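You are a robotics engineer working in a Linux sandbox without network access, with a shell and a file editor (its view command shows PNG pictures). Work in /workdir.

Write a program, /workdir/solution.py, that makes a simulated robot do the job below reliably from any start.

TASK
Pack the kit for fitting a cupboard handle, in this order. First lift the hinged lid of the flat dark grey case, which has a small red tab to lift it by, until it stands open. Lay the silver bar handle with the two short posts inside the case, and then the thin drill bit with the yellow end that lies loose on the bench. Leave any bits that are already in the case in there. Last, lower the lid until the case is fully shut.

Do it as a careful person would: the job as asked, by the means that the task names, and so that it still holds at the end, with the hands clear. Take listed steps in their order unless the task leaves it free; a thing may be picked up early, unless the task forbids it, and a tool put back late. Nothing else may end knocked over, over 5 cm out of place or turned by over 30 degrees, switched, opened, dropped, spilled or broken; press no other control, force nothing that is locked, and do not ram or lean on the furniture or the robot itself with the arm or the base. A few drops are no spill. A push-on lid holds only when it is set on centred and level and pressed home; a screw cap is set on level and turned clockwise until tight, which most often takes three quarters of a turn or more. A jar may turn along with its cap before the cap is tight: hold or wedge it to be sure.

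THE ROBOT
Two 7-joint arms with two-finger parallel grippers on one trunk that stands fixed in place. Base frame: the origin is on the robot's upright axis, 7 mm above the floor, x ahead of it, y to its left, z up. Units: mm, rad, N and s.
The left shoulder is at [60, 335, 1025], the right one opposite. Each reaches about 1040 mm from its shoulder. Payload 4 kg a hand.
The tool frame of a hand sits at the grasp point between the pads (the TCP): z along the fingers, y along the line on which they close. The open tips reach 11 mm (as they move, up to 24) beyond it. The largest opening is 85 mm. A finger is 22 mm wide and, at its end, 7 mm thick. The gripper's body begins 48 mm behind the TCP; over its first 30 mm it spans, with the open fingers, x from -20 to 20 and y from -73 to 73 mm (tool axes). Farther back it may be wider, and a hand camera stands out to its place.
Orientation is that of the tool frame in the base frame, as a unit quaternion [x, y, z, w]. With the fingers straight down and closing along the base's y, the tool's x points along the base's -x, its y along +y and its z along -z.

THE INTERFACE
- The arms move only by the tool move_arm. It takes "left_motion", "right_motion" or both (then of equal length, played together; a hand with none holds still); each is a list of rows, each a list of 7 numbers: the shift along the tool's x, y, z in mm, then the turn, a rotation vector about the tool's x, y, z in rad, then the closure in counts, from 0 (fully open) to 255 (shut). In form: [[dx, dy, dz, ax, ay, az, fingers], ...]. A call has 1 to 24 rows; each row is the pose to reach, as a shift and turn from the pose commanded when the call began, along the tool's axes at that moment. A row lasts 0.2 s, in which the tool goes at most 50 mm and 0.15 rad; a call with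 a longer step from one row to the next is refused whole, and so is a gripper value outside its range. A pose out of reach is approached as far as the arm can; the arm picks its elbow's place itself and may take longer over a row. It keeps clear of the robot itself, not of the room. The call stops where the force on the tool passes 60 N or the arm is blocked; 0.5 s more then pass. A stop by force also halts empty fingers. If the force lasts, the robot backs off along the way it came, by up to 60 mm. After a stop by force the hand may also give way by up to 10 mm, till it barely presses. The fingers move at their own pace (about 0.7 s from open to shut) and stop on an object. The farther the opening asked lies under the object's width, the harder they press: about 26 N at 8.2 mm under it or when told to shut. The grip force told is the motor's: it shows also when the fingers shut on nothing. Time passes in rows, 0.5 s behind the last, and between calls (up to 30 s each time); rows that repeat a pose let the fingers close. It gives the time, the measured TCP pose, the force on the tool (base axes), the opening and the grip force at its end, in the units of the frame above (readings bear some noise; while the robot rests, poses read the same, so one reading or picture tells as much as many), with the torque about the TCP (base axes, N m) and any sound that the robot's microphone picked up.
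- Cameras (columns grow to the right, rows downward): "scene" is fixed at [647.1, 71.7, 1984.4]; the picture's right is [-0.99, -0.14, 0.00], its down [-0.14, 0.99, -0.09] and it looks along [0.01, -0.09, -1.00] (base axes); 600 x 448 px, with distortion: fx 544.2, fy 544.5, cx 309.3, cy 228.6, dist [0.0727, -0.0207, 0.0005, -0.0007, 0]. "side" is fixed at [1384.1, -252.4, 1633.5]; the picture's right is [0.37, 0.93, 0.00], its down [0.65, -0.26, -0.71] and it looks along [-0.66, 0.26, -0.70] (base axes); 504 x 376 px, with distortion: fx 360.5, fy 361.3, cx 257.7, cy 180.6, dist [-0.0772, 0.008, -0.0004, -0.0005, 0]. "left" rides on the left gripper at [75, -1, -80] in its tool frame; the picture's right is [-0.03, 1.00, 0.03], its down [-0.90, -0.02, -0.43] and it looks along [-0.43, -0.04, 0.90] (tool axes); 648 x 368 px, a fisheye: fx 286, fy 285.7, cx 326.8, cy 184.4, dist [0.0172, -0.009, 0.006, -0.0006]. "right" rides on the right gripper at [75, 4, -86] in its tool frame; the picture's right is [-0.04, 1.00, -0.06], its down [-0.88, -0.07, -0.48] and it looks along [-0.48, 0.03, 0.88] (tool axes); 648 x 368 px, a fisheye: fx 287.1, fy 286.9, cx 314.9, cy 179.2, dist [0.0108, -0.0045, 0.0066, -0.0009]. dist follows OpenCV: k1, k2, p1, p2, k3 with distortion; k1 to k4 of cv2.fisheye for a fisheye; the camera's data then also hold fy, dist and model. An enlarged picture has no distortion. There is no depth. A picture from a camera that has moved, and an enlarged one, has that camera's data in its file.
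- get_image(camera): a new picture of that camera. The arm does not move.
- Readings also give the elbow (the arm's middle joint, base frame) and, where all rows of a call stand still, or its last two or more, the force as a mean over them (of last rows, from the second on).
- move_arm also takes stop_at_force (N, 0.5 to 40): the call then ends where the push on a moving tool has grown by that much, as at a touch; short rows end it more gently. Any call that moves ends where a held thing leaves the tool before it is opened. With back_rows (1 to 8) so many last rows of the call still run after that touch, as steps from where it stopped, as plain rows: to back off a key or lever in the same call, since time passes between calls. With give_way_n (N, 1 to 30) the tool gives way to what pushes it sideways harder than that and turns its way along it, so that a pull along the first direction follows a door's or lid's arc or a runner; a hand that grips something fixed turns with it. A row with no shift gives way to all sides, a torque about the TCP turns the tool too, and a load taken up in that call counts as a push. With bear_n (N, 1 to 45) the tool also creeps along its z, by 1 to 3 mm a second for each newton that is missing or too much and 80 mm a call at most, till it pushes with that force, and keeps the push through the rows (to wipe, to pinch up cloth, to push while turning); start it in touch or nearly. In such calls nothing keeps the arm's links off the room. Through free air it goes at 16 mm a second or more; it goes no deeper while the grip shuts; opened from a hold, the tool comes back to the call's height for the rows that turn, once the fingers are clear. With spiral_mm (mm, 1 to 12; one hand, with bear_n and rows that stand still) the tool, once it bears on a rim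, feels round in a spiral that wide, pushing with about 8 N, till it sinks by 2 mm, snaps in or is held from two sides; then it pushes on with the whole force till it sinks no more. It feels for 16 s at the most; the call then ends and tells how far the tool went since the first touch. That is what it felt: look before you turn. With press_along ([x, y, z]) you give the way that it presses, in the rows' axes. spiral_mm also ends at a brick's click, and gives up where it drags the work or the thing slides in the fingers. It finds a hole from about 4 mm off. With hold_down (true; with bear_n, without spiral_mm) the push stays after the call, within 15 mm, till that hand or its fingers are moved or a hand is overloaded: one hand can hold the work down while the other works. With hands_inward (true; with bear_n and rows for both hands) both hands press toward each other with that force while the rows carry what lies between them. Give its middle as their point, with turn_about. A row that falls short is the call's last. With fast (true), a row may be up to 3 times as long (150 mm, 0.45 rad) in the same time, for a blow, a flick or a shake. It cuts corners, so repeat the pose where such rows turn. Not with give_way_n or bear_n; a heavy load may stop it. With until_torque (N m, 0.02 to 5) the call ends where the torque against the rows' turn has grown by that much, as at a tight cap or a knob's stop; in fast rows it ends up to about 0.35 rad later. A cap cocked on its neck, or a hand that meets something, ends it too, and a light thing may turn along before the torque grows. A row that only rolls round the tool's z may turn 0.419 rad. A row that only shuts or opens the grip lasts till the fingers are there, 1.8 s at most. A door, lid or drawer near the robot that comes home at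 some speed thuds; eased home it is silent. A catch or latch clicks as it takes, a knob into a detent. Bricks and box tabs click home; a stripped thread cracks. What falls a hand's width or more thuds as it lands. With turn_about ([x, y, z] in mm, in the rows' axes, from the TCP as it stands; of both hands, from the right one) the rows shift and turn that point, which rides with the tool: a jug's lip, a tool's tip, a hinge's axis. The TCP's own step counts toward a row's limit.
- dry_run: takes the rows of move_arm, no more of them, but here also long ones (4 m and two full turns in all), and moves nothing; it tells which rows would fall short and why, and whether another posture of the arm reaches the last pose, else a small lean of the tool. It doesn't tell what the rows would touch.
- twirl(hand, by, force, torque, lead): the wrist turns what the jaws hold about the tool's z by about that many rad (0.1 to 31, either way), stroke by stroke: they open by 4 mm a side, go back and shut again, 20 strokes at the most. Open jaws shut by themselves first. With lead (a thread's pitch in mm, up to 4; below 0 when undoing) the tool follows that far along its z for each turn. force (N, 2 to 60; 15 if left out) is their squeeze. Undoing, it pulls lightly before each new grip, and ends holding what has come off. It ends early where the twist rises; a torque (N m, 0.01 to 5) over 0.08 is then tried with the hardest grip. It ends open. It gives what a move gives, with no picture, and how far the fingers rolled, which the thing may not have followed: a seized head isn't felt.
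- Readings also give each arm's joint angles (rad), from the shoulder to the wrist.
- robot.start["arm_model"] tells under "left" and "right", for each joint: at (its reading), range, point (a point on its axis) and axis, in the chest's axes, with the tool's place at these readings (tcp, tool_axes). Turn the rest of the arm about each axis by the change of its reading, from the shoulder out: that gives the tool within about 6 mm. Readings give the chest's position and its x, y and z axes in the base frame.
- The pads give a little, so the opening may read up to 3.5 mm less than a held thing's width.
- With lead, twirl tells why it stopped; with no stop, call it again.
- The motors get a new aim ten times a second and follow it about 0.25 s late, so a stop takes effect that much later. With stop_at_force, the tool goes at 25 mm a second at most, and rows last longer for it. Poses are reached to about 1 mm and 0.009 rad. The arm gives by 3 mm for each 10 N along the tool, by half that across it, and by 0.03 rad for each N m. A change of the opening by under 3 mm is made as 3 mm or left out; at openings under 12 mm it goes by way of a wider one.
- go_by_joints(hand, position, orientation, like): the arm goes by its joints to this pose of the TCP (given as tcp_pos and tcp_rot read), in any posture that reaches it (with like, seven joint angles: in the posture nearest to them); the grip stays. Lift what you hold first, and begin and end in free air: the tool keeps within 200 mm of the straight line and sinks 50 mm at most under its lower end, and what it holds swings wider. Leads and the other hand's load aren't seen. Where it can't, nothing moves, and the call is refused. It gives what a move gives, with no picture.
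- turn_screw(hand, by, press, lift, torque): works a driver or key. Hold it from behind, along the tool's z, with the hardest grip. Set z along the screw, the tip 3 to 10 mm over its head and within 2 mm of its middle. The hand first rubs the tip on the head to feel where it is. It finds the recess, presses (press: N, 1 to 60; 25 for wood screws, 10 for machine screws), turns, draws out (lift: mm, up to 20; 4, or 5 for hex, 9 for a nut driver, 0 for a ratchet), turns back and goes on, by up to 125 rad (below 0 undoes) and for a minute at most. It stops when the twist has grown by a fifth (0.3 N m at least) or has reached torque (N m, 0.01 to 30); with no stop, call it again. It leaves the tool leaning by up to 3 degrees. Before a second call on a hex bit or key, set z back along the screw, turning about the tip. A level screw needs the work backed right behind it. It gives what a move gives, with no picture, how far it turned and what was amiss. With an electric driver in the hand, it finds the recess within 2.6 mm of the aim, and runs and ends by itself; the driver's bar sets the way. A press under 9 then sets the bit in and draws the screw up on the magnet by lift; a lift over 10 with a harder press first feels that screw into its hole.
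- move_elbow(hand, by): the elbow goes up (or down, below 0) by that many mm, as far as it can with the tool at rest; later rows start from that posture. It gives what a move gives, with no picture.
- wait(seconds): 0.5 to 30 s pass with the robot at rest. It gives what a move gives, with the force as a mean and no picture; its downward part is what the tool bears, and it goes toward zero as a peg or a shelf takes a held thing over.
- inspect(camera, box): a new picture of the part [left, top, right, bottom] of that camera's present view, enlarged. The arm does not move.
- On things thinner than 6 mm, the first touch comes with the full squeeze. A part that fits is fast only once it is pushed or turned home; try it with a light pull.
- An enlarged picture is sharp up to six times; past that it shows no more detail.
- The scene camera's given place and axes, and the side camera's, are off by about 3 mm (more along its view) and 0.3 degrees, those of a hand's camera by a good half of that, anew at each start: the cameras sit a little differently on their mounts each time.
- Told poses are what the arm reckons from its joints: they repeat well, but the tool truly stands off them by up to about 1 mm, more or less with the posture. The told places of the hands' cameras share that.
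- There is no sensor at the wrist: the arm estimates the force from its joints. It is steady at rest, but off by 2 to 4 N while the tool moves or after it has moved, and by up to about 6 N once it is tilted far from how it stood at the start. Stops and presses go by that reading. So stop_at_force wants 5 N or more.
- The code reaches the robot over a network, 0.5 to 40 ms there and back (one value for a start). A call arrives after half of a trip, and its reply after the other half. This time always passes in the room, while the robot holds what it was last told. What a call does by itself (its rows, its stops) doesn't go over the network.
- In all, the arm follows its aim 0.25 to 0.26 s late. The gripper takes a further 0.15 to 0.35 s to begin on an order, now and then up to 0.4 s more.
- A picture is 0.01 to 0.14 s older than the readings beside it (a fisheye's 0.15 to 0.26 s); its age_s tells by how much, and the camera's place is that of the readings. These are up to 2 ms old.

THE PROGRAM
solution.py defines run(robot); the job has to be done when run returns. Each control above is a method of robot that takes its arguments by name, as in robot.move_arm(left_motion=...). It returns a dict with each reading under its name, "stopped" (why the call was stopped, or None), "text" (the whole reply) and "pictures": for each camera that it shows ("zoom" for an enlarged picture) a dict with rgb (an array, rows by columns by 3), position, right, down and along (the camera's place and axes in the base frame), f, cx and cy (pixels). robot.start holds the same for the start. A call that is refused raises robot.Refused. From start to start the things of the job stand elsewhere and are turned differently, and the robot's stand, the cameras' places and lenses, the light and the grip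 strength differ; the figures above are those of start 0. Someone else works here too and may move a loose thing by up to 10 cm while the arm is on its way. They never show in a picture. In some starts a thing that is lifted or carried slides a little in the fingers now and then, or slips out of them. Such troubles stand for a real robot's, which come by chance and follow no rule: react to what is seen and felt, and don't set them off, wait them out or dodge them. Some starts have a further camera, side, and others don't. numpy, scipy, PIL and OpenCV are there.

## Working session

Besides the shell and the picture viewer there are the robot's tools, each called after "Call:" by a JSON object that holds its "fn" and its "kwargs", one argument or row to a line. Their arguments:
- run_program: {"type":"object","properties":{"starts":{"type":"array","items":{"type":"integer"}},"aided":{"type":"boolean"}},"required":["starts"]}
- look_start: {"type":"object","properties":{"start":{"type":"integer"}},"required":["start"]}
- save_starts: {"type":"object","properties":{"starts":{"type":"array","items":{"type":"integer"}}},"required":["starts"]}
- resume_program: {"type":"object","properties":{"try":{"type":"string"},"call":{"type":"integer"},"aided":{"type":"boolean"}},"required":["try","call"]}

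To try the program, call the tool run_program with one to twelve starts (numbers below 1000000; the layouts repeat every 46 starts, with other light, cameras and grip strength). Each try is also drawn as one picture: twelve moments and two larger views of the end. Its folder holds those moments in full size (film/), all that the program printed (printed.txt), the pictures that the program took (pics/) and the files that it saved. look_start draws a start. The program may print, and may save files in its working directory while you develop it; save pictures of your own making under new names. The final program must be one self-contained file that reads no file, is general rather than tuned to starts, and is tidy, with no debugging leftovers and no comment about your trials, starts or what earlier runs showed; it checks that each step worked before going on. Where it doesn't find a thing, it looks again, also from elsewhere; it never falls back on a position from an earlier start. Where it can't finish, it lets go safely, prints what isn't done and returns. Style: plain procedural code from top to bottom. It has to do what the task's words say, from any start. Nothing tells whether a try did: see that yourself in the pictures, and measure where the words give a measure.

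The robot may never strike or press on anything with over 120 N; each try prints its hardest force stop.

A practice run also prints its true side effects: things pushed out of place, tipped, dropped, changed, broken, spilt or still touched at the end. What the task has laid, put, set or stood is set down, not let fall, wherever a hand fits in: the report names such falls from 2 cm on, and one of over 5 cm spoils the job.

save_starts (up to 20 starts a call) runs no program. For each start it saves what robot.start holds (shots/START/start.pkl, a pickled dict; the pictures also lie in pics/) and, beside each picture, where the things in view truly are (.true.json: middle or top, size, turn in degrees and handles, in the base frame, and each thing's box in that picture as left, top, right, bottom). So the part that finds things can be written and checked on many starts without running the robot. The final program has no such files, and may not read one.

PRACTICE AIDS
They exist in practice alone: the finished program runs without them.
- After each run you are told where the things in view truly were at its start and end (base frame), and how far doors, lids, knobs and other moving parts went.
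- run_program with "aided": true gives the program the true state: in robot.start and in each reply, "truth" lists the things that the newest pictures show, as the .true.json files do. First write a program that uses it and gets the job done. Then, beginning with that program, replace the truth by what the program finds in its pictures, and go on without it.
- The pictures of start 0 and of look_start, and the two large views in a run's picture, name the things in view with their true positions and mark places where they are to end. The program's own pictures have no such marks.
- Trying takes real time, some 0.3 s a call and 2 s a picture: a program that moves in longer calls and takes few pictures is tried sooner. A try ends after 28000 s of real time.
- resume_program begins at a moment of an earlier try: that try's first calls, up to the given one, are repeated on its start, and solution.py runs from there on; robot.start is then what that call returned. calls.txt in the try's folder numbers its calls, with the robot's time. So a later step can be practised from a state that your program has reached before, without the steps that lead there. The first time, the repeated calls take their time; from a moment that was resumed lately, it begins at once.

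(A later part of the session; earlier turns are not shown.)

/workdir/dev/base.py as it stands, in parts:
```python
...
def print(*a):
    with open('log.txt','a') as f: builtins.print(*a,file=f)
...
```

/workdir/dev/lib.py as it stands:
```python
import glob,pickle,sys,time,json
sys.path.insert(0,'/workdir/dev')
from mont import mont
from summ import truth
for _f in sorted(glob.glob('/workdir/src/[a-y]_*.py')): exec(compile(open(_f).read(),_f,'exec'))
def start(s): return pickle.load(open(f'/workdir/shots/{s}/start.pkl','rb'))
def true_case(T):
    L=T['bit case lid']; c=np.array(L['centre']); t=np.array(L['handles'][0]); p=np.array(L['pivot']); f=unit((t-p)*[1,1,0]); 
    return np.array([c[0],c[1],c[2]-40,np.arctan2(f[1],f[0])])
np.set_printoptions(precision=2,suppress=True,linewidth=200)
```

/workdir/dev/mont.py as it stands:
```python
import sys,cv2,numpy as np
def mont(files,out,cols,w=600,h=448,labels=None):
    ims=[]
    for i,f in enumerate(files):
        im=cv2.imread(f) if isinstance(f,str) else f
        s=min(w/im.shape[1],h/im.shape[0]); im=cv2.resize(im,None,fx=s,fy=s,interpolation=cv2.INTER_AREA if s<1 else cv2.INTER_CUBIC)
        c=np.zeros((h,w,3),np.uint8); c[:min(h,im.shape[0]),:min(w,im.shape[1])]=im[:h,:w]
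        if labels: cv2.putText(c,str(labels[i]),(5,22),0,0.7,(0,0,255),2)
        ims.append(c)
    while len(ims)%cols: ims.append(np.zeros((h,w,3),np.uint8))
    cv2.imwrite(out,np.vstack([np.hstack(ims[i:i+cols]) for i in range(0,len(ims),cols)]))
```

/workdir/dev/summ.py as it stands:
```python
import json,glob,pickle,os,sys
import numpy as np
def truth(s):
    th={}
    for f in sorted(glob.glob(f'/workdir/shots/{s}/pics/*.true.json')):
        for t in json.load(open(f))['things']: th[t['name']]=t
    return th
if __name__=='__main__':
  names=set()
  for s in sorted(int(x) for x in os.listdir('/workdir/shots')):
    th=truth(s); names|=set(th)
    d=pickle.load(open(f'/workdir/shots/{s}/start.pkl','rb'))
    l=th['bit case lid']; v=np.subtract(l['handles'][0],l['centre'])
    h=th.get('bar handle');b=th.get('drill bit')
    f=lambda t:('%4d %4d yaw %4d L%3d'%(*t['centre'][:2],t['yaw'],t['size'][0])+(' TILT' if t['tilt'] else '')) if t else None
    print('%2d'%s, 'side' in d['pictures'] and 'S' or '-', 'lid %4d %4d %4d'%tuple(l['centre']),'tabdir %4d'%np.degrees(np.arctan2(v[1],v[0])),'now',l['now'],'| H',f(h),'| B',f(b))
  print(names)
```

Call:
{"fn": "run_program", "kwargs": {
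  "starts": [1087,1088,1089,1090,1091,1092,1093,1094,1095,1096,1097,1099]
}}

```text
start 1087: the program ran to its end; ended at 309 s after 141 calls; force stops 0; side effects: none; picture: runs/073_start1087/film.png
truly, at the start (base frame, mm): bit case lid middle [664.0, 275.0, 893.0], turned to -0.0 degrees (shut 0.0, open 100.0); bar handle middle [797.0, 23.0, 859.0], turned -16.0 degrees; bit case top [666.0, 275.0, 857.0], turned -69.0 degrees; drill bit middle [593.0, -16.0, 861.0], turned 135.0 degrees
truly, at the end (base frame, mm): bit case lid middle [664.0, 276.0, 893.0], turned to -0.0 degrees (shut 0.0, open 100.0); bar handle middle [629.0, 267.0, 867.0], turned -68.0 degrees; bit case top [666.0, 276.0, 857.0], turned -68.0 degrees; drill bit middle [690.0, 226.0, 865.0], turned 111.0 degrees
truly, parts that move: bit case lid turns from 0 (shut) to 100 (open) degrees: -0 at the start, -0 to 100 on the way, -0 at the end
The handle and the bit are in the case, and the lid is shut.

start 1088: the program ran to its end; ended at 311 s after 139 calls; force stops 0; side effects: none; picture: runs/073_start1088/film.png
truly, at the start (base frame, mm): bit case lid middle [755.0, 169.0, 886.0], turned to -0.0 degrees (shut 0.0, open 100.0); bar handle middle [651.0, -319.0, 852.0], turned -105.0 degrees; bit case top [756.0, 169.0, 850.0], turned -113.0 degrees; drill bit middle [456.0, 53.0, 854.0], turned -29.0 degrees
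truly, at the end (base frame, mm): bit case lid middle [754.0, 168.0, 886.0], turned to -0.0 degrees (shut 0.0, open 100.0); bar handle middle [726.0, 185.0, 860.0], turned -114.0 degrees; bit case top [756.0, 167.0, 850.0], turned -114.0 degrees; drill bit middle [740.0, 123.0, 858.0], turned 66.0 degrees
truly, parts that move: bit case lid turns from 0 (shut) to 100 (open) degrees: -0 at the start, -0 to 98.2 on the way, -0 at the end
The handle and the bit are in the case, and the lid is shut.

start 1089: the program ran to its end; ended at 334 s after 149 calls; force stops 0; side effects: none; picture: runs/073_start1089/film.png
truly, at the start (base frame, mm): bit case lid middle [847.0, 133.0, 883.0], turned to -0.0 degrees (shut 0.0, open 100.0); bar handle middle [715.0, -161.0, 849.0], turned -166.0 degrees; bit case top [845.0, 132.0, 847.0], turned 104.0 degrees; drill bit middle [518.0, -152.0, 851.0], turned 173.0 degrees
truly, at the end (base frame, mm): bit case lid middle [847.0, 132.0, 883.0], turned to -0.0 degrees (shut 0.0, open 100.0); bar handle middle [883.0, 136.0, 856.0], turned 103.0 degrees; bit case top [846.0, 131.0, 847.0], turned 104.0 degrees; drill bit middle [832.0, 180.0, 855.0], turned -76.0 degrees
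truly, parts that move: bit case lid turns from 0 (shut) to 100 (open) degrees: -0 at the start, -0 to 96.8 on the way, -0 at the end
The handle and the bit are in the case, and the lid is shut.

start 1090: the program ran to its end; ended at 310 s after 138 calls; force stops 0; side effects: none; picture: runs/073_start1090/film.png
truly, at the start (base frame, mm): bit case lid middle [735.0, 94.0, 899.0], turned to -0.0 degrees (shut 0.0, open 100.0); bar handle middle [715.0, -172.0, 865.0], turned 88.0 degrees; bit case top [735.0, 95.0, 863.0], turned -11.0 degrees; drill bit middle [544.0, -98.0, 867.0], turned 138.0 degrees
truly, at the end (base frame, mm): bit case lid middle [733.0, 92.0, 899.0], turned to -0.0 degrees (shut 0.0, open 100.0); bar handle middle [719.0, 59.0, 873.0], turned -10.0 degrees; bit case top [733.0, 94.0, 863.0], turned -10.0 degrees; drill bit middle [789.0, 88.0, 871.0], turned 170.0 degrees; screw box middle [49.0, 616.0, 1246.0], turned -7.0 degrees
truly, parts that move: bit case lid turns from 0 (shut) to 100 (open) degrees: -0 at the start, -0 to 100 on the way, -0 at the end
The handle and the bit are in the case, and the lid is shut.

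start 1091: the program ran to its end; ended at 343 s after 157 calls; force stops 0; side effects: none; picture: runs/073_start1091/film.png
truly, at the start (base frame, mm): bit case lid middle [778.0, 185.0, 887.0], turned to -0.0 degrees (shut 0.0, open 100.0); bar handle middle [857.0, -104.0, 853.0], turned 5.0 degrees; bit case top [779.0, 186.0, 851.0], turned -76.0 degrees; drill bit middle [573.0, -152.0, 855.0], turned 145.0 degrees
truly, at the end (base frame, mm): bit case lid middle [777.0, 185.0, 887.0], turned to -0.0 degrees (shut 0.0, open 100.0); bar handle middle [740.0, 184.0, 857.0], turned -76.0 degrees; bit case top [779.0, 185.0, 851.0], turned -76.0 degrees; drill bit middle [797.0, 133.0, 859.0], turned 104.0 degrees; screw box middle [72.0, 666.0, 1235.0], turned -5.0 degrees
truly, parts that move: bit case lid turns from 0 (shut) to 100 (open) degrees: -0 at the start, -0 to 99.4 on the way, -0 at the end
The handle and the bit are in the case, and the lid is shut.

start 1092: the program ran to its end; ended at 331 s after 144 calls; force stops 0; side effects: none; picture: runs/073_start1092/film.png
truly, at the start (base frame, mm): bit case lid middle [815.0, 216.0, 884.0], turned to -0.0 degrees (shut 0.0, open 100.0); bar handle middle [823.0, -89.0, 851.0], turned -153.0 degrees; bit case top [814.0, 215.0, 849.0], turned 133.0 degrees; drill bit middle [675.0, -72.0, 853.0], turned 87.0 degrees
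truly, at the end (base frame, mm): bit case lid middle [809.0, 222.0, 884.0], turned to -0.0 degrees (shut 0.0, open 100.0); bar handle middle [843.0, 239.0, 858.0], turned 129.0 degrees; bit case top [808.0, 221.0, 849.0], turned 130.0 degrees; drill bit middle [772.0, 258.0, 857.0], turned -51.0 degrees
truly, parts that move: bit case lid turns from 0 (shut) to 100 (open) degrees: -0 at the start, -0 to 98 on the way, -0 at the end
The handle and the bit are in the case, and the lid is shut.

start 1093: the program ran to its end; ended at 325 s after 143 calls; force stops 0; side effects: none; picture: runs/073_start1093/film.png
truly, at the start (base frame, mm): bit case lid middle [847.0, 276.0, 889.0], turned to -0.0 degrees (shut 0.0, open 100.0); bar handle middle [643.0, -104.0, 855.0], turned -91.0 degrees; bit case top [849.0, 276.0, 853.0], turned -80.0 degrees; drill bit middle [474.0, -54.0, 857.0], turned -78.0 degrees
truly, at the end (base frame, mm): bit case lid middle [849.0, 273.0, 889.0], turned to -0.0 degrees (shut 0.0, open 100.0); bar handle middle [811.0, 277.0, 863.0], turned -80.0 degrees; bit case top [850.0, 273.0, 853.0], turned -80.0 degrees; drill bit middle [863.0, 223.0, 861.0], turned 101.0 degrees
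truly, parts that move: bit case lid turns from 0 (shut) to 100 (open) degrees: -0 at the start, -0 to 100 on the way, -0 at the end
The handle and the bit are in the case, and the lid is shut.

start 1094: the program ran to its end; ended at 321 s after 143 calls; force stops 0; side effects: none; picture: runs/073_start1094/film.png
truly, at the start (base frame, mm): bit case lid middle [630.0, 143.0, 885.0], turned to -0.0 degrees (shut 0.0, open 100.0); bar handle middle [716.0, -129.0, 851.0], turned 78.0 degrees; bit case top [630.0, 142.0, 850.0], turned 168.0 degrees; drill bit middle [526.0, -137.0, 854.0], turned -150.0 degrees; bit case middle [630.0, 142.0, 864.0], turned 168.0 degrees
truly, at the end (base frame, mm): bit case lid middle [628.0, 144.0, 885.0], turned to -0.0 degrees (shut 0.0, open 100.0); bar handle middle [643.0, 177.0, 859.0], turned 168.0 degrees; bit case top [628.0, 142.0, 850.0], turned 168.0 degrees; drill bit middle [579.0, 155.0, 858.0], turned -27.0 degrees
truly, parts that move: bit case lid turns from 0 (shut) to 100 (open) degrees: -0 at the start, -0 to 100 on the way, -0 at the end
The handle and the bit are in the case, and the lid is shut.

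start 1095: the program ran to its end; ended at 359 s after 154 calls; force stops 0; side effects: none; picture: runs/073_start1095/film.png
truly, at the start (base frame, mm): bit case lid middle [597.0, -21.0, 888.0], turned to -0.0 degrees (shut 0.0, open 100.0); bar handle middle [659.0, -303.0, 854.0], turned -40.0 degrees; bit case top [598.0, -22.0, 852.0], turned -153.0 degrees; drill bit middle [530.0, -282.0, 856.0], turned 76.0 degrees; bit case middle [598.0, -22.0, 866.0], turned -153.0 degrees
truly, at the end (base frame, mm): bit case lid middle [601.0, -20.0, 888.0], turned to -0.0 degrees (shut 0.0, open 100.0); bar handle middle [586.0, 11.0, 862.0], turned -152.0 degrees; bit case top [601.0, -21.0, 852.0], turned -152.0 degrees; drill bit middle [559.0, -50.0, 860.0], turned 29.0 degrees; screw box middle [128.0, 576.0, 1236.0], turned -8.0 degrees; sealant cartridge middle [108.0, 531.0, 906.0], turned -5.0 degrees; spray can middle [15.0, 548.0, 1298.0], turned -5.0 degrees
truly, parts that move: bit case lid turns from 0 (shut) to 100 (open) degrees: -0 at the start, -0 to 100 on the way, -0 at the end
The handle and the bit are in the case, and the lid is shut.

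start 1096: the program ran to its end; ended at 370 s after 162 calls; force stops 0; side effects: none; picture: runs/073_start1096/film.png
truly, at the start (base frame, mm): bit case lid middle [775.0, 171.0, 891.0], turned to -0.0 degrees (shut 0.0, open 100.0); bar handle middle [746.0, -135.0, 857.0], turned -104.0 degrees; bit case top [775.0, 170.0, 855.0], turned 157.0 degrees; drill bit middle [746.0, 7.0, 859.0], turned -36.0 degrees
truly, at the end (base frame, mm): bit case lid middle [770.0, 169.0, 891.0], turned to -0.0 degrees (shut 0.0, open 100.0); bar handle middle [791.0, 199.0, 865.0], turned 153.0 degrees; bit case top [769.0, 168.0, 855.0], turned 153.0 degrees; drill bit middle [811.0, 148.0, 863.0], turned 153.0 degrees
truly, parts that move: bit case lid turns from 0 (shut) to 100 (open) degrees: -0 at the start, -0 to 100 on the way, -0 at the end
The handle and the bit are in the case, and the lid is shut.

start 1097: the program ran to its end; ended at 311 s after 143 calls; force stops 0; side effects: none; picture: runs/073_start1097/film.png
truly, at the start (base frame, mm): bit case lid middle [540.0, 408.0, 890.0], turned to -0.0 degrees (shut 0.0, open 100.0); bar handle middle [770.0, 84.0, 856.0], turned -87.0 degrees; bit case top [540.0, 410.0, 854.0], turned -16.0 degrees; drill bit middle [565.0, -158.0, 858.0], turned 4.0 degrees; bit case middle [540.0, 410.0, 868.0], turned -16.0 degrees
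truly, at the end (base frame, mm): bit case lid middle [540.0, 410.0, 890.0], turned to -0.0 degrees (shut 0.0, open 100.0); bar handle middle [521.0, 374.0, 860.0], turned -16.0 degrees; bit case top [540.0, 411.0, 854.0], turned -16.0 degrees; drill bit middle [585.0, 389.0, 862.0], turned 149.0 degrees; drill bit middle [546.0, 391.0, 861.0], turned -18.0 degrees; drill bit middle [536.0, 431.0, 861.0], turned -16.0 degrees; bit case middle [540.0, 411.0, 868.0], turned -16.0 degrees; drill bit middle [565.0, 459.0, 861.0], turned -16.0 degrees
truly, parts that move: bit case lid turns from 0 (shut) to 100 (open) degrees: -0 at the start, -0 to 100 on the way, -0 at the end
The handle and the bit are in the case, and the lid is shut.

start 1099: the program ran to its end; ended at 319 s after 144 calls; force stops 0; side effects: none; picture: runs/073_start1099/film.png
truly, at the start (base frame, mm): bit case lid middle [733.0, 97.0, 890.0], turned to -0.0 degrees (shut 0.0, open 100.0); bar handle middle [746.0, -188.0, 856.0], turned -59.0 degrees; bit case top [732.0, 97.0, 854.0], turned 89.0 degrees; drill bit middle [603.0, -169.0, 858.0], turned -129.0 degrees
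truly, at the end (base frame, mm): bit case lid middle [731.0, 97.0, 890.0], turned to -0.0 degrees (shut 0.0, open 100.0); bar handle middle [762.0, 91.0, 864.0], turned 88.0 degrees; bit case top [730.0, 97.0, 854.0], turned 89.0 degrees; drill bit middle [726.0, 150.0, 862.0], turned -92.0 degrees; sealant cartridge middle [45.0, 577.0, 907.0], turned -1.0 degrees
truly, parts that move: bit case lid turns from 0 (shut) to 100 (open) degrees: -0 at the start, -0 to 99.1 on the way, -0 at the end
The handle and the bit are in the case, and the lid is shut.
```

View /workdir/runs/073_start1096/film.png

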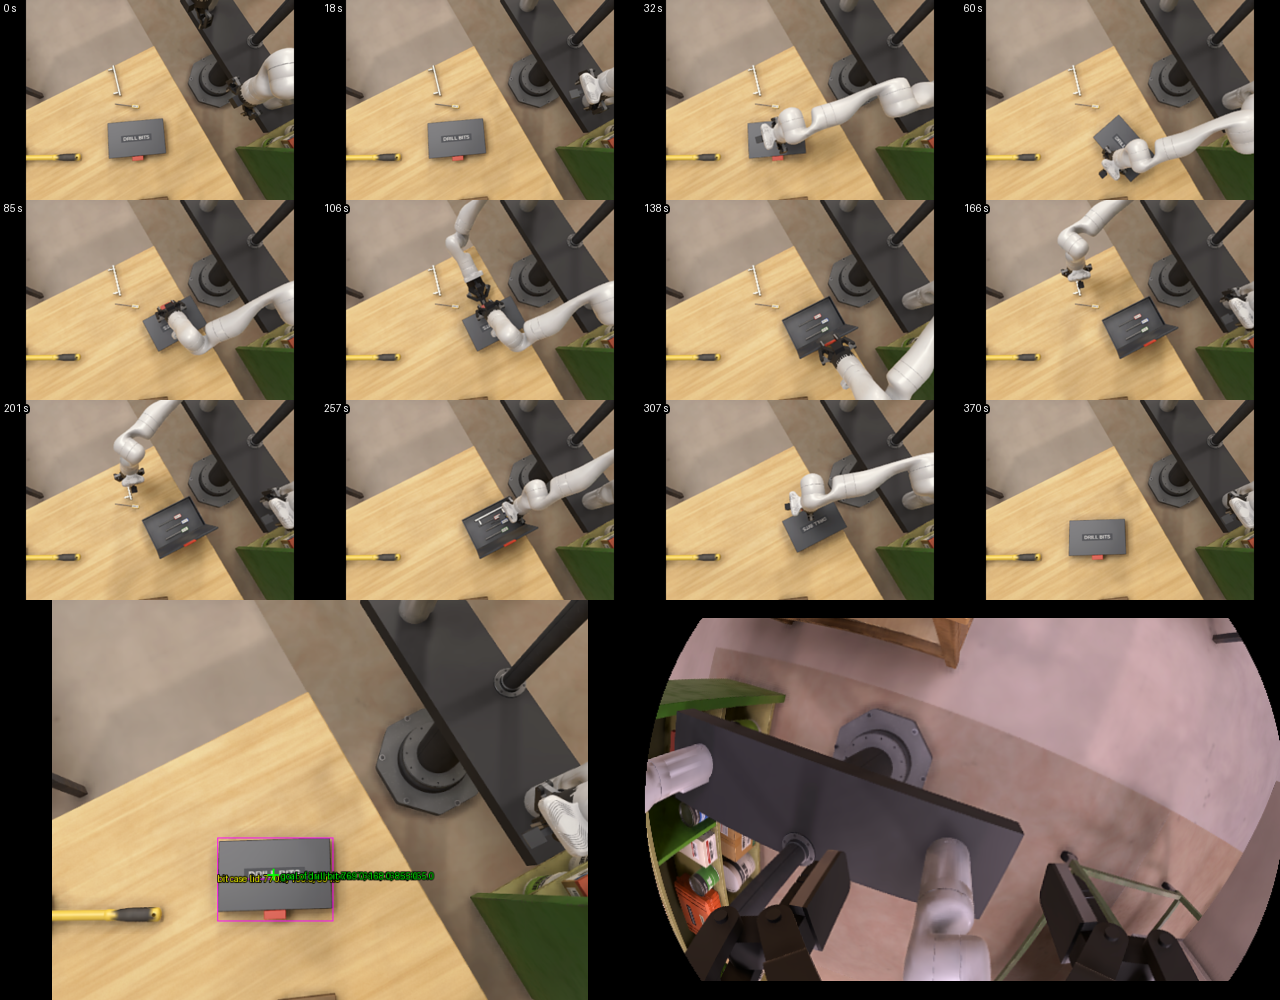

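Call:
{"fn": "run_program", "kwargs": {
  "starts": [1102,1103,1104,1105,1106,1107,1108,1109,1110,1111,1112,1113]
}}

```text
start 1102: the program ran to its end; ended at 381 s after 163 calls; force stops 0; side effects: none; picture: runs/074_start1102/film.png
truly, at the start (base frame, mm): bit case lid middle [592.0, 285.0, 891.0], turned to -0.0 degrees (shut 0.0, open 100.0); bar handle middle [781.0, -37.0, 857.0], turned 178.0 degrees; bit case top [592.0, 286.0, 855.0], turned 8.0 degrees; drill bit middle [599.0, -98.0, 859.0], turned -8.0 degrees; bit case middle [592.0, 286.0, 869.0], turned 8.0 degrees
truly, at the end (base frame, mm): bit case lid middle [591.0, 287.0, 891.0], turned to -0.0 degrees (shut 0.0, open 100.0); bar handle middle [589.0, 251.0, 865.0], turned 8.0 degrees; bit case top [591.0, 288.0, 855.0], turned 9.0 degrees; drill bit middle [636.0, 299.0, 863.0], turned -171.0 degrees; drill bit middle [579.0, 304.0, 862.0], turned 9.0 degrees; drill bit middle [593.0, 341.0, 862.0], turned 9.0 degrees; drill bit middle [605.0, 273.0, 862.0], turned 9.0 degrees; bit case middle [591.0, 288.0, 869.0], turned 9.0 degrees
truly, parts that move: bit case lid turns from 0 (shut) to 100 (open) degrees: -0 at the start, -0 to 100 on the way, -0 at the end
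The handle and the bit are in the case, and the lid is shut.

start 1103: the program ran to its end; ended at 302 s after 141 calls; force stops 0; side effects: none; picture: runs/074_start1103/film.png
truly, at the start (base frame, mm): bit case lid middle [602.0, 388.0, 894.0], turned to -0.0 degrees (shut 0.0, open 100.0); bar handle middle [739.0, -125.0, 860.0], turned 111.0 degrees; bit case top [604.0, 388.0, 858.0], turned -65.0 degrees; drill bit middle [571.0, -8.0, 862.0], turned 109.0 degrees
truly, at the end (base frame, mm): bit case lid middle [603.0, 387.0, 894.0], turned to -0.0 degrees (shut 0.0, open 100.0); bar handle middle [566.0, 383.0, 868.0], turned -64.0 degrees; bit case top [605.0, 388.0, 858.0], turned -65.0 degrees; drill bit middle [632.0, 342.0, 866.0], turned 115.0 degrees; drill bit middle [593.0, 370.0, 865.0], turned -66.0 degrees; bit case middle [605.0, 388.0, 872.0], turned -65.0 degrees; drill bit middle [617.0, 403.0, 865.0], turned -65.0 degrees
truly, parts that move: bit case lid turns from 0 (shut) to 100 (open) degrees: -0 at the start, -0 to 100 on the way, -0 at the end
The handle and the bit are in the case, and the lid is shut.

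start 1104: the program ran to its end; ended at 341 s after 149 calls; force stops 0; side effects: none; picture: runs/074_start1104/film.png
truly, at the start (base frame, mm): bit case lid middle [854.0, 122.0, 883.0], turned to -0.0 degrees (shut 0.0, open 100.0); bar handle middle [973.0, -231.0, 849.0], turned 44.0 degrees; bit case top [855.0, 123.0, 847.0], turned -51.0 degrees; drill bit middle [762.0, -238.0, 851.0], turned 76.0 degrees
truly, at the end (base frame, mm): bit case lid middle [856.0, 125.0, 883.0], turned to -0.0 degrees (shut 0.0, open 100.0); bar handle middle [826.0, 110.0, 857.0], turned -51.0 degrees; bit case top [857.0, 126.0, 847.0], turned -52.0 degrees; drill bit middle [879.0, 107.0, 859.0], turned 114.0 degrees; sealant cartridge middle [87.0, 571.0, 901.0], turned -1.0 degrees
truly, parts that move: bit case lid turns from 0 (shut) to 100 (open) degrees: -0 at the start, -0 to 98.3 on the way, -0 at the end
The handle and the bit are in the case, and the lid is shut.

start 1105: the program ran to its end; ended at 328 s after 141 calls; force stops 0; side effects: none; picture: runs/074_start1105/film.png
truly, at the start (base frame, mm): bit case lid middle [698.0, 96.0, 885.0], turned to -0.0 degrees (shut 0.0, open 100.0); bar handle middle [558.0, -177.0, 851.0], turned -12.0 degrees; bit case top [696.0, 96.0, 849.0], turned 89.0 degrees; drill bit middle [512.0, -236.0, 853.0], turned -179.0 degrees
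truly, at the end (base frame, mm): bit case lid middle [699.0, 98.0, 885.0], turned to -0.0 degrees (shut 0.0, open 100.0); bar handle middle [738.0, 91.0, 855.0], turned 88.0 degrees; bit case top [697.0, 98.0, 849.0], turned 88.0 degrees; drill bit middle [690.0, 146.0, 861.0], turned -114.0 degrees; screw box middle [31.0, 606.0, 1233.0], turned -1.0 degrees; sealant cartridge middle [17.0, 559.0, 903.0], turned 2.0 degrees
truly, parts that move: bit case lid turns from 0 (shut) to 100 (open) degrees: -0 at the start, -0 to 98.2 on the way, -0 at the end
The handle and the bit are in the case, and the lid is shut.

start 1106: the program ran to its end; ended at 341 s after 155 calls; force stops 0; side effects: none; picture: runs/074_start1106/film.png
truly, at the start (base frame, mm): bit case lid middle [770.0, 91.0, 886.0], turned to -0.0 degrees (shut 0.0, open 100.0); bar handle middle [867.0, -223.0, 852.0], turned -168.0 degrees; bit case top [770.0, 92.0, 850.0], turned 21.0 degrees; drill bit middle [596.0, -131.0, 854.0], turned -156.0 degrees
truly, at the end (base frame, mm): bit case lid middle [769.0, 88.0, 886.0], turned to -0.0 degrees (shut 0.0, open 100.0); bar handle middle [771.0, 54.0, 861.0], turned 23.0 degrees; bit case top [768.0, 90.0, 850.0], turned 21.0 degrees; drill bit middle [812.0, 111.0, 858.0], turned -158.0 degrees; screw box middle [78.0, 679.0, 1234.0], turned -8.0 degrees
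truly, parts that move: bit case lid turns from 0 (shut) to 100 (open) degrees: -0 at the start, -0 to 100 on the way, -0 at the end
The handle and the bit are in the case, and the lid is shut.

start 1107: the program ran to its end; ended at 311 s after 145 calls; force stops 0; side effects: none; picture: runs/074_start1107/film.png
truly, at the start (base frame, mm): bit case lid middle [673.0, 110.0, 895.0], turned to -0.0 degrees (shut 0.0, open 100.0); bar handle middle [803.0, -175.0, 861.0], turned -81.0 degrees; bit case top [674.0, 109.0, 859.0], turned -129.0 degrees; drill bit middle [576.0, -168.0, 863.0], turned -165.0 degrees
truly, at the end (base frame, mm): bit case lid middle [674.0, 109.0, 895.0], turned to -0.0 degrees (shut 0.0, open 100.0); bar handle middle [648.0, 131.0, 869.0], turned -129.0 degrees; bit case top [676.0, 108.0, 859.0], turned -128.0 degrees; drill bit middle [645.0, 67.0, 867.0], turned 52.0 degrees; sealant cartridge middle [42.0, 552.0, 913.0], turned -2.0 degrees
truly, parts that move: bit case lid turns from 0 (shut) to 100 (open) degrees: -0 at the start, -0 to 100 on the way, -0 at the end
The handle and the bit are in the case, and the lid is shut.

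start 1108: the program ran to its end; ended at 306 s after 140 calls; force stops 0; side effects: none; picture: runs/074_start1108/film.png
truly, at the start (base frame, mm): bit case lid middle [747.0, 216.0, 882.0], turned to -0.0 degrees (shut 0.0, open 100.0); bar handle middle [744.0, -12.0, 848.0], turned 174.0 degrees; bit case top [747.0, 218.0, 846.0], turned 3.0 degrees; drill bit middle [569.0, -30.0, 850.0], turned 78.0 degrees
truly, at the end (base frame, mm): bit case lid middle [745.0, 214.0, 882.0], turned to -0.0 degrees (shut 0.0, open 100.0); bar handle middle [733.0, 177.0, 856.0], turned 4.0 degrees; bit case top [745.0, 216.0, 846.0], turned 3.0 degrees; drill bit middle [798.0, 213.0, 854.0], turned 169.0 degrees
truly, parts that move: bit case lid turns from 0 (shut) to 100 (open) degrees: -0 at the start, -0 to 100 on the way, -0 at the end
The handle and the bit are in the case, and the lid is shut.

start 1109: the program ran to its end; ended at 391 s after 171 calls; force stops 0; side effects: none; picture: runs/074_start1109/film.png
truly, at the start (base frame, mm): bit case lid middle [806.0, 60.0, 881.0], turned to -0.0 degrees (shut 0.0, open 100.0); bar handle middle [767.0, -214.0, 848.0], turned -137.0 degrees; bit case top [808.0, 60.0, 846.0], turned -89.0 degrees; drill bit middle [562.0, -188.0, 850.0], turned -121.0 degrees
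truly, at the end (base frame, mm): bit case lid middle [804.0, 61.0, 881.0], turned to -0.0 degrees (shut 0.0, open 100.0); bar handle middle [768.0, 64.0, 852.0], turned 91.0 degrees; bit case top [806.0, 61.0, 846.0], turned -89.0 degrees; drill bit middle [813.0, 7.0, 854.0], turned 91.0 degrees; sealant cartridge middle [18.0, 549.0, 899.0], turned 1.0 degrees
truly, parts that move: bit case lid turns from 0 (shut) to 100 (open) degrees: -0 at the start, -0 to 100 on the way, -0 at the end
The handle and the bit are in the case, and the lid is shut.

start 1110: the program ran to its end; ended at 371 s after 167 calls; force stops 0; side effects: none; picture: runs/074_start1110/film.png
truly, at the start (base frame, mm): bit case lid middle [647.0, 54.0, 884.0], turned to -0.0 degrees (shut 0.0, open 100.0); bar handle middle [761.0, -267.0, 850.0], turned 142.0 degrees; bit case top [646.0, 54.0, 848.0], turned 69.0 degrees; drill bit middle [586.0, -144.0, 852.0], turned 23.0 degrees; bit case middle [646.0, 54.0, 862.0], turned 69.0 degrees
truly, at the end (base frame, mm): bit case lid middle [648.0, 54.0, 884.0], turned to -0.0 degrees (shut 0.0, open 100.0); bar handle middle [680.0, 36.0, 858.0], turned 69.0 degrees; bit case top [647.0, 55.0, 848.0], turned 68.0 degrees; drill bit middle [660.0, 103.0, 856.0], turned -112.0 degrees; screw box middle [103.0, 597.0, 1231.0], turned -5.0 degrees; sealant cartridge middle [86.0, 551.0, 901.0], turned -2.0 degrees
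truly, parts that move: bit case lid turns from 0 (shut) to 100 (open) degrees: -0 at the start, -0 to 100 on the way, -0 at the end
The handle and the bit are in the case, and the lid is shut.

start 1111: the program ran to its end; ended at 324 s after 144 calls; force stops 0; side effects: none; picture: runs/074_start1111/film.png
truly, at the start (base frame, mm): bit case lid middle [577.0, 354.0, 891.0], turned to -0.0 degrees (shut 0.0, open 100.0); bar handle middle [709.0, -214.0, 857.0], turned 4.0 degrees; bit case top [578.0, 353.0, 855.0], turned -154.0 degrees; drill bit middle [515.0, 71.0, 859.0], turned 118.0 degrees
truly, at the end (base frame, mm): bit case lid middle [579.0, 350.0, 891.0], turned to -0.0 degrees (shut 0.0, open 100.0); bar handle middle [565.0, 385.0, 861.0], turned -155.0 degrees; bit case top [579.0, 349.0, 855.0], turned -154.0 degrees; drill bit middle [534.0, 327.0, 863.0], turned 26.0 degrees; bit case middle [579.0, 349.0, 869.0], turned -154.0 degrees; drill bit middle [562.0, 359.0, 862.0], turned -153.0 degrees; drill bit middle [593.0, 295.0, 863.0], turned -154.0 degrees; drill bit middle [596.0, 337.0, 863.0], turned -154.0 degrees
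truly, parts that move: bit case lid turns from 0 (shut) to 100 (open) degrees: -0 at the start, -0 to 100 on the way, -0 at the end
The handle and the bit are in the case, and the lid is shut.

start 1112: the program ran to its end; ended at 311 s after 140 calls; force stops 0; side effects: none; picture: runs/074_start1112/film.png
truly, at the start (base frame, mm): bit case lid middle [658.0, 216.0, 885.0], turned to -0.0 degrees (shut 0.0, open 100.0); bar handle middle [666.0, 13.0, 852.0], turned 4.0 degrees; bit case top [657.0, 215.0, 849.0], turned 133.0 degrees; drill bit middle [559.0, -80.0, 853.0], turned 177.0 degrees; bit case middle [657.0, 215.0, 863.0], turned 133.0 degrees
truly, at the end (base frame, mm): bit case lid middle [658.0, 219.0, 885.0], turned to -0.0 degrees (shut 0.0, open 100.0); bar handle middle [693.0, 240.0, 856.0], turned 132.0 degrees; bit case top [657.0, 218.0, 849.0], turned 133.0 degrees; drill bit middle [621.0, 255.0, 857.0], turned -48.0 degrees
truly, parts that move: bit case lid turns from 0 (shut) to 100 (open) degrees: -0 at the start, -0 to 100 on the way, -0 at the end
The handle and the bit are in the case, and the lid is shut.

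start 1113: the program ran to its end; ended at 344 s after 155 calls; force stops 0; side effects: none; picture: runs/074_start1113/film.png
truly, at the start (base frame, mm): bit case lid middle [589.0, 168.0, 897.0], turned to -0.0 degrees (shut 0.0, open 100.0); bar handle middle [847.0, -148.0, 863.0], turned -99.0 degrees; bit case top [588.0, 167.0, 861.0], turned 114.0 degrees; drill bit middle [555.0, -81.0, 865.0], turned -16.0 degrees; bit case middle [588.0, 167.0, 875.0], turned 114.0 degrees
truly, at the end (base frame, mm): bit case lid middle [589.0, 170.0, 897.0], turned to -0.0 degrees (shut 0.0, open 100.0); bar handle middle [628.0, 176.0, 867.0], turned 113.0 degrees; bit case top [588.0, 169.0, 861.0], turned 113.0 degrees; drill bit middle [559.0, 215.0, 873.0], turned -97.0 degrees; drill bit middle [536.0, 158.0, 869.0], turned 113.0 degrees; bit case middle [588.0, 169.0, 875.0], turned 113.0 degrees
truly, parts that move: bit case lid turns from 0 (shut) to 100 (open) degrees: -0 at the start, -0 to 98.4 on the way, -0 at the end
The handle and the bit are in the case, and the lid is shut.
```

```bash
cd /workdir; cmp solution.py /tmp/solution_v073.py && echo same; ls runs/074_start1109; cut -d' ' -f4- runs/07[34]_*/calls.txt | sort | uniq -c; for d in runs/07[34]_*; do echo ${d#*start} $(ls $d/pics/*.png | grep -v /000_ | sed -E 's/.*_(.)(.).*\.png/\1\2/; s/sc/S/; s/si/I/; s/zo/z/; s/le/L/; s/ri/R/' | tr -d '\n'); done
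```

```text
same
calls.txt
film
film.png
pics
printed.txt
solution.py
    460 get_image
    667 go_by_joints
    117 inspect
   2324 move_arm
1087 SSISzSzLLLLzLLLzLLLLLL
1088 SSISzSzLRRRzRRRzRRRLLL
1089 SSISzSzzzzzLLLLzRRRzLLLLLL
1090 SSISzSzRLLLzRRRzLLLLRR
1091 SSISzSzLLLLzRRzRSzRRRzLLLLLL
1092 SSISzSzLLLLzRRRzLLLLLL
1093 SSISzSzLLLLzRRRzLLLLLL
1094 SSISzSzLLLLzRRRzLLLLLL
1095 SSISzSzLLLLzRzRSzRRRzRRLLLL
1096 SSISzSzLLLLzRzRSzRRRzLLLLLL
1097 SSISzSzLLLLzLLLzLLLLLL
1099 SSISzSzLLLLzRRRzRRLLLL
1102 SSISzSzLLLLzLzLSzLLLzLLLLLL
1103 SSISzSzLLLLzRRRzLLLLLL
1104 SSISzSzLLLLzRRRRRzRRLLLL
1105 SSISzSzLLLLzLLLzLLLLLL
1106 SSISzSzLLLLzRRRRRzRRLLLL
1107 SSISzzzzzSzLLLLzRRRzRRLLLL
1108 SSISzSzLLLLzLLLzLLLLLL
1109 SSISzSzLLLLzRRzzRSzRRRzRRLLLL
1110 SSISzSzLLLLLzRRzRSzRRRzRRLLLL
1111 SSISzSzLLLLzRRRzLLLLLL
1112 SSISzSzLLLLzLLLzLLLLLL
1113 SSISzSzLLLLzRRRRRzLLLLLL
```

```bash
cd /workdir; cmp solution.py /tmp/solution_v073.py && echo same; python3 - <<'E'
import sys; sys.path.insert(0,'dev')
from lib import *
ims=[];lab=[]
for s in (1091,1095,1096,1102,1109,1110):
    d=glob.glob('runs/07[34]_start%d'%s)[0]
    z=[f for f in sorted(glob.glob(d+'/pics/*_zoom.png')) if int(f.split('/')[-1][:3])>40][:2]
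    ims+=z; lab+=['%d before'%s,'%d after'%s]
    L=[l.split() for l in open(d+'/calls.txt')]
    i=[k for k,l in enumerate(L) if l[3]=='inspect' and k>35]
    print(s,' '.join('%s%.1f'%(L[k][3][:2],float(L[k][1])-float(L[k-1][1])) for k in range(i[0]+1,i[1]+1)))
mont(ims,'dev/m0.png',4,400,400,lab)
E
```

```text
same
1091 go4.0 mo1.5 ge0.0 mo2.4 mo1.1 mo3.2 mo1.3 ge0.0 mo1.5 mo1.3 mo1.8 mo1.5 go3.6 in0.0
1095 go7.7 mo1.5 ge0.0 mo3.1 mo1.1 mo3.1 mo1.3 mo1.1 mo1.7 mo1.7 go7.5 in0.0
1096 go4.1 mo1.5 ge0.0 mo2.7 mo1.2 mo3.1 mo1.2 mo1.3 mo1.7 mo1.8 go3.8 in0.0
1102 go9.1 ge0.0 mo2.6 mo1.3 mo3.2 mo1.2 mo1.7 mo1.5 go8.6 in0.0
1109 go4.2 mo1.8 ge0.0 mo2.4 mo1.1 mo3.4 mo1.3 ge0.0 mo1.6 mo4.4 mo1.1 mo1.7 mo1.6 go6.6 in0.1
1110 go8.2 mo1.7 ge0.0 mo2.5 mo1.3 mo3.1 mo1.3 ge0.0 mo1.8 mo1.1 mo1.9 mo1.9 go7.7 in0.0
```

View /workdir/dev/m0.png

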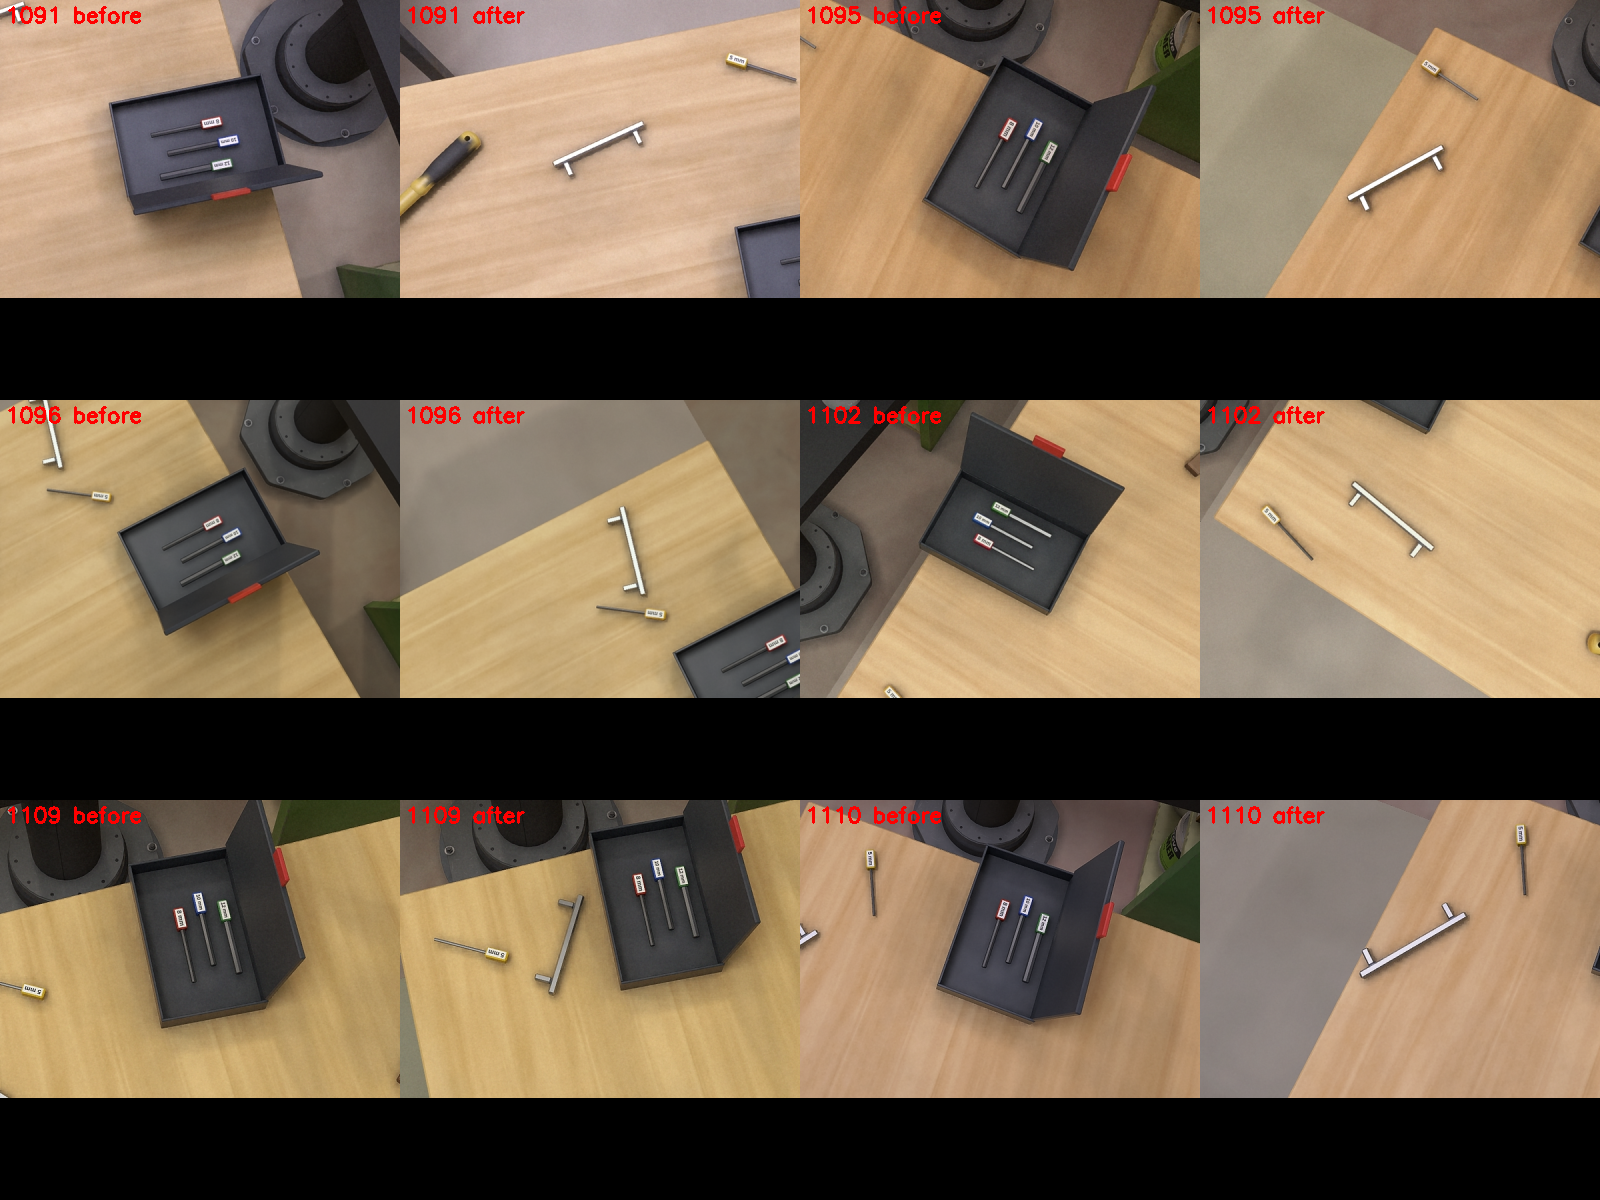

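```bash
cd /workdir; cmp solution.py runs/074_start1113/solution.py && cmp solution.py runs/073_start1087/solution.py && echo "identical to the tested file"; python3 -m py_compile solution.py && echo compiles; grep -nE "^(import|from) |print\(" solution.py; grep -nEi "truth|pickle|[^_a-z]open\(|trial|debug|start [0-9]" solution.py
```

```text
identical to the tested file
compiles
7:import cv2
8:import numpy as np
9:from scipy import ndimage
10:from scipy.spatial.transform import Rotation
271:def footprint(name):
303:    along = np.unique(footprint(name)[:, 0])
398:        on_others = to_others(job, name, to_base(pose + corner, footprint(shape))) <= CELL
431:    return np.percentile(off_case(case, to_base(pose, footprint(name))), 25) > 0
845:    body = footprint(name)
878:    load = to_base(ways[:, :, None], footprint(name)[::3] + 8 * UP)
926:        points = to_base(ways[:, :, None], footprint(name))
1603:        hemmed_in = off_case(case, to_base(pose, footprint(body))).min() < 38 or free_grip(job, name)[1] < 4
1731:        print(f"Not done: {'; '.join(undone)}.")
1733:        print("The handle and the bit are in the case, and the lid is shut.")
```

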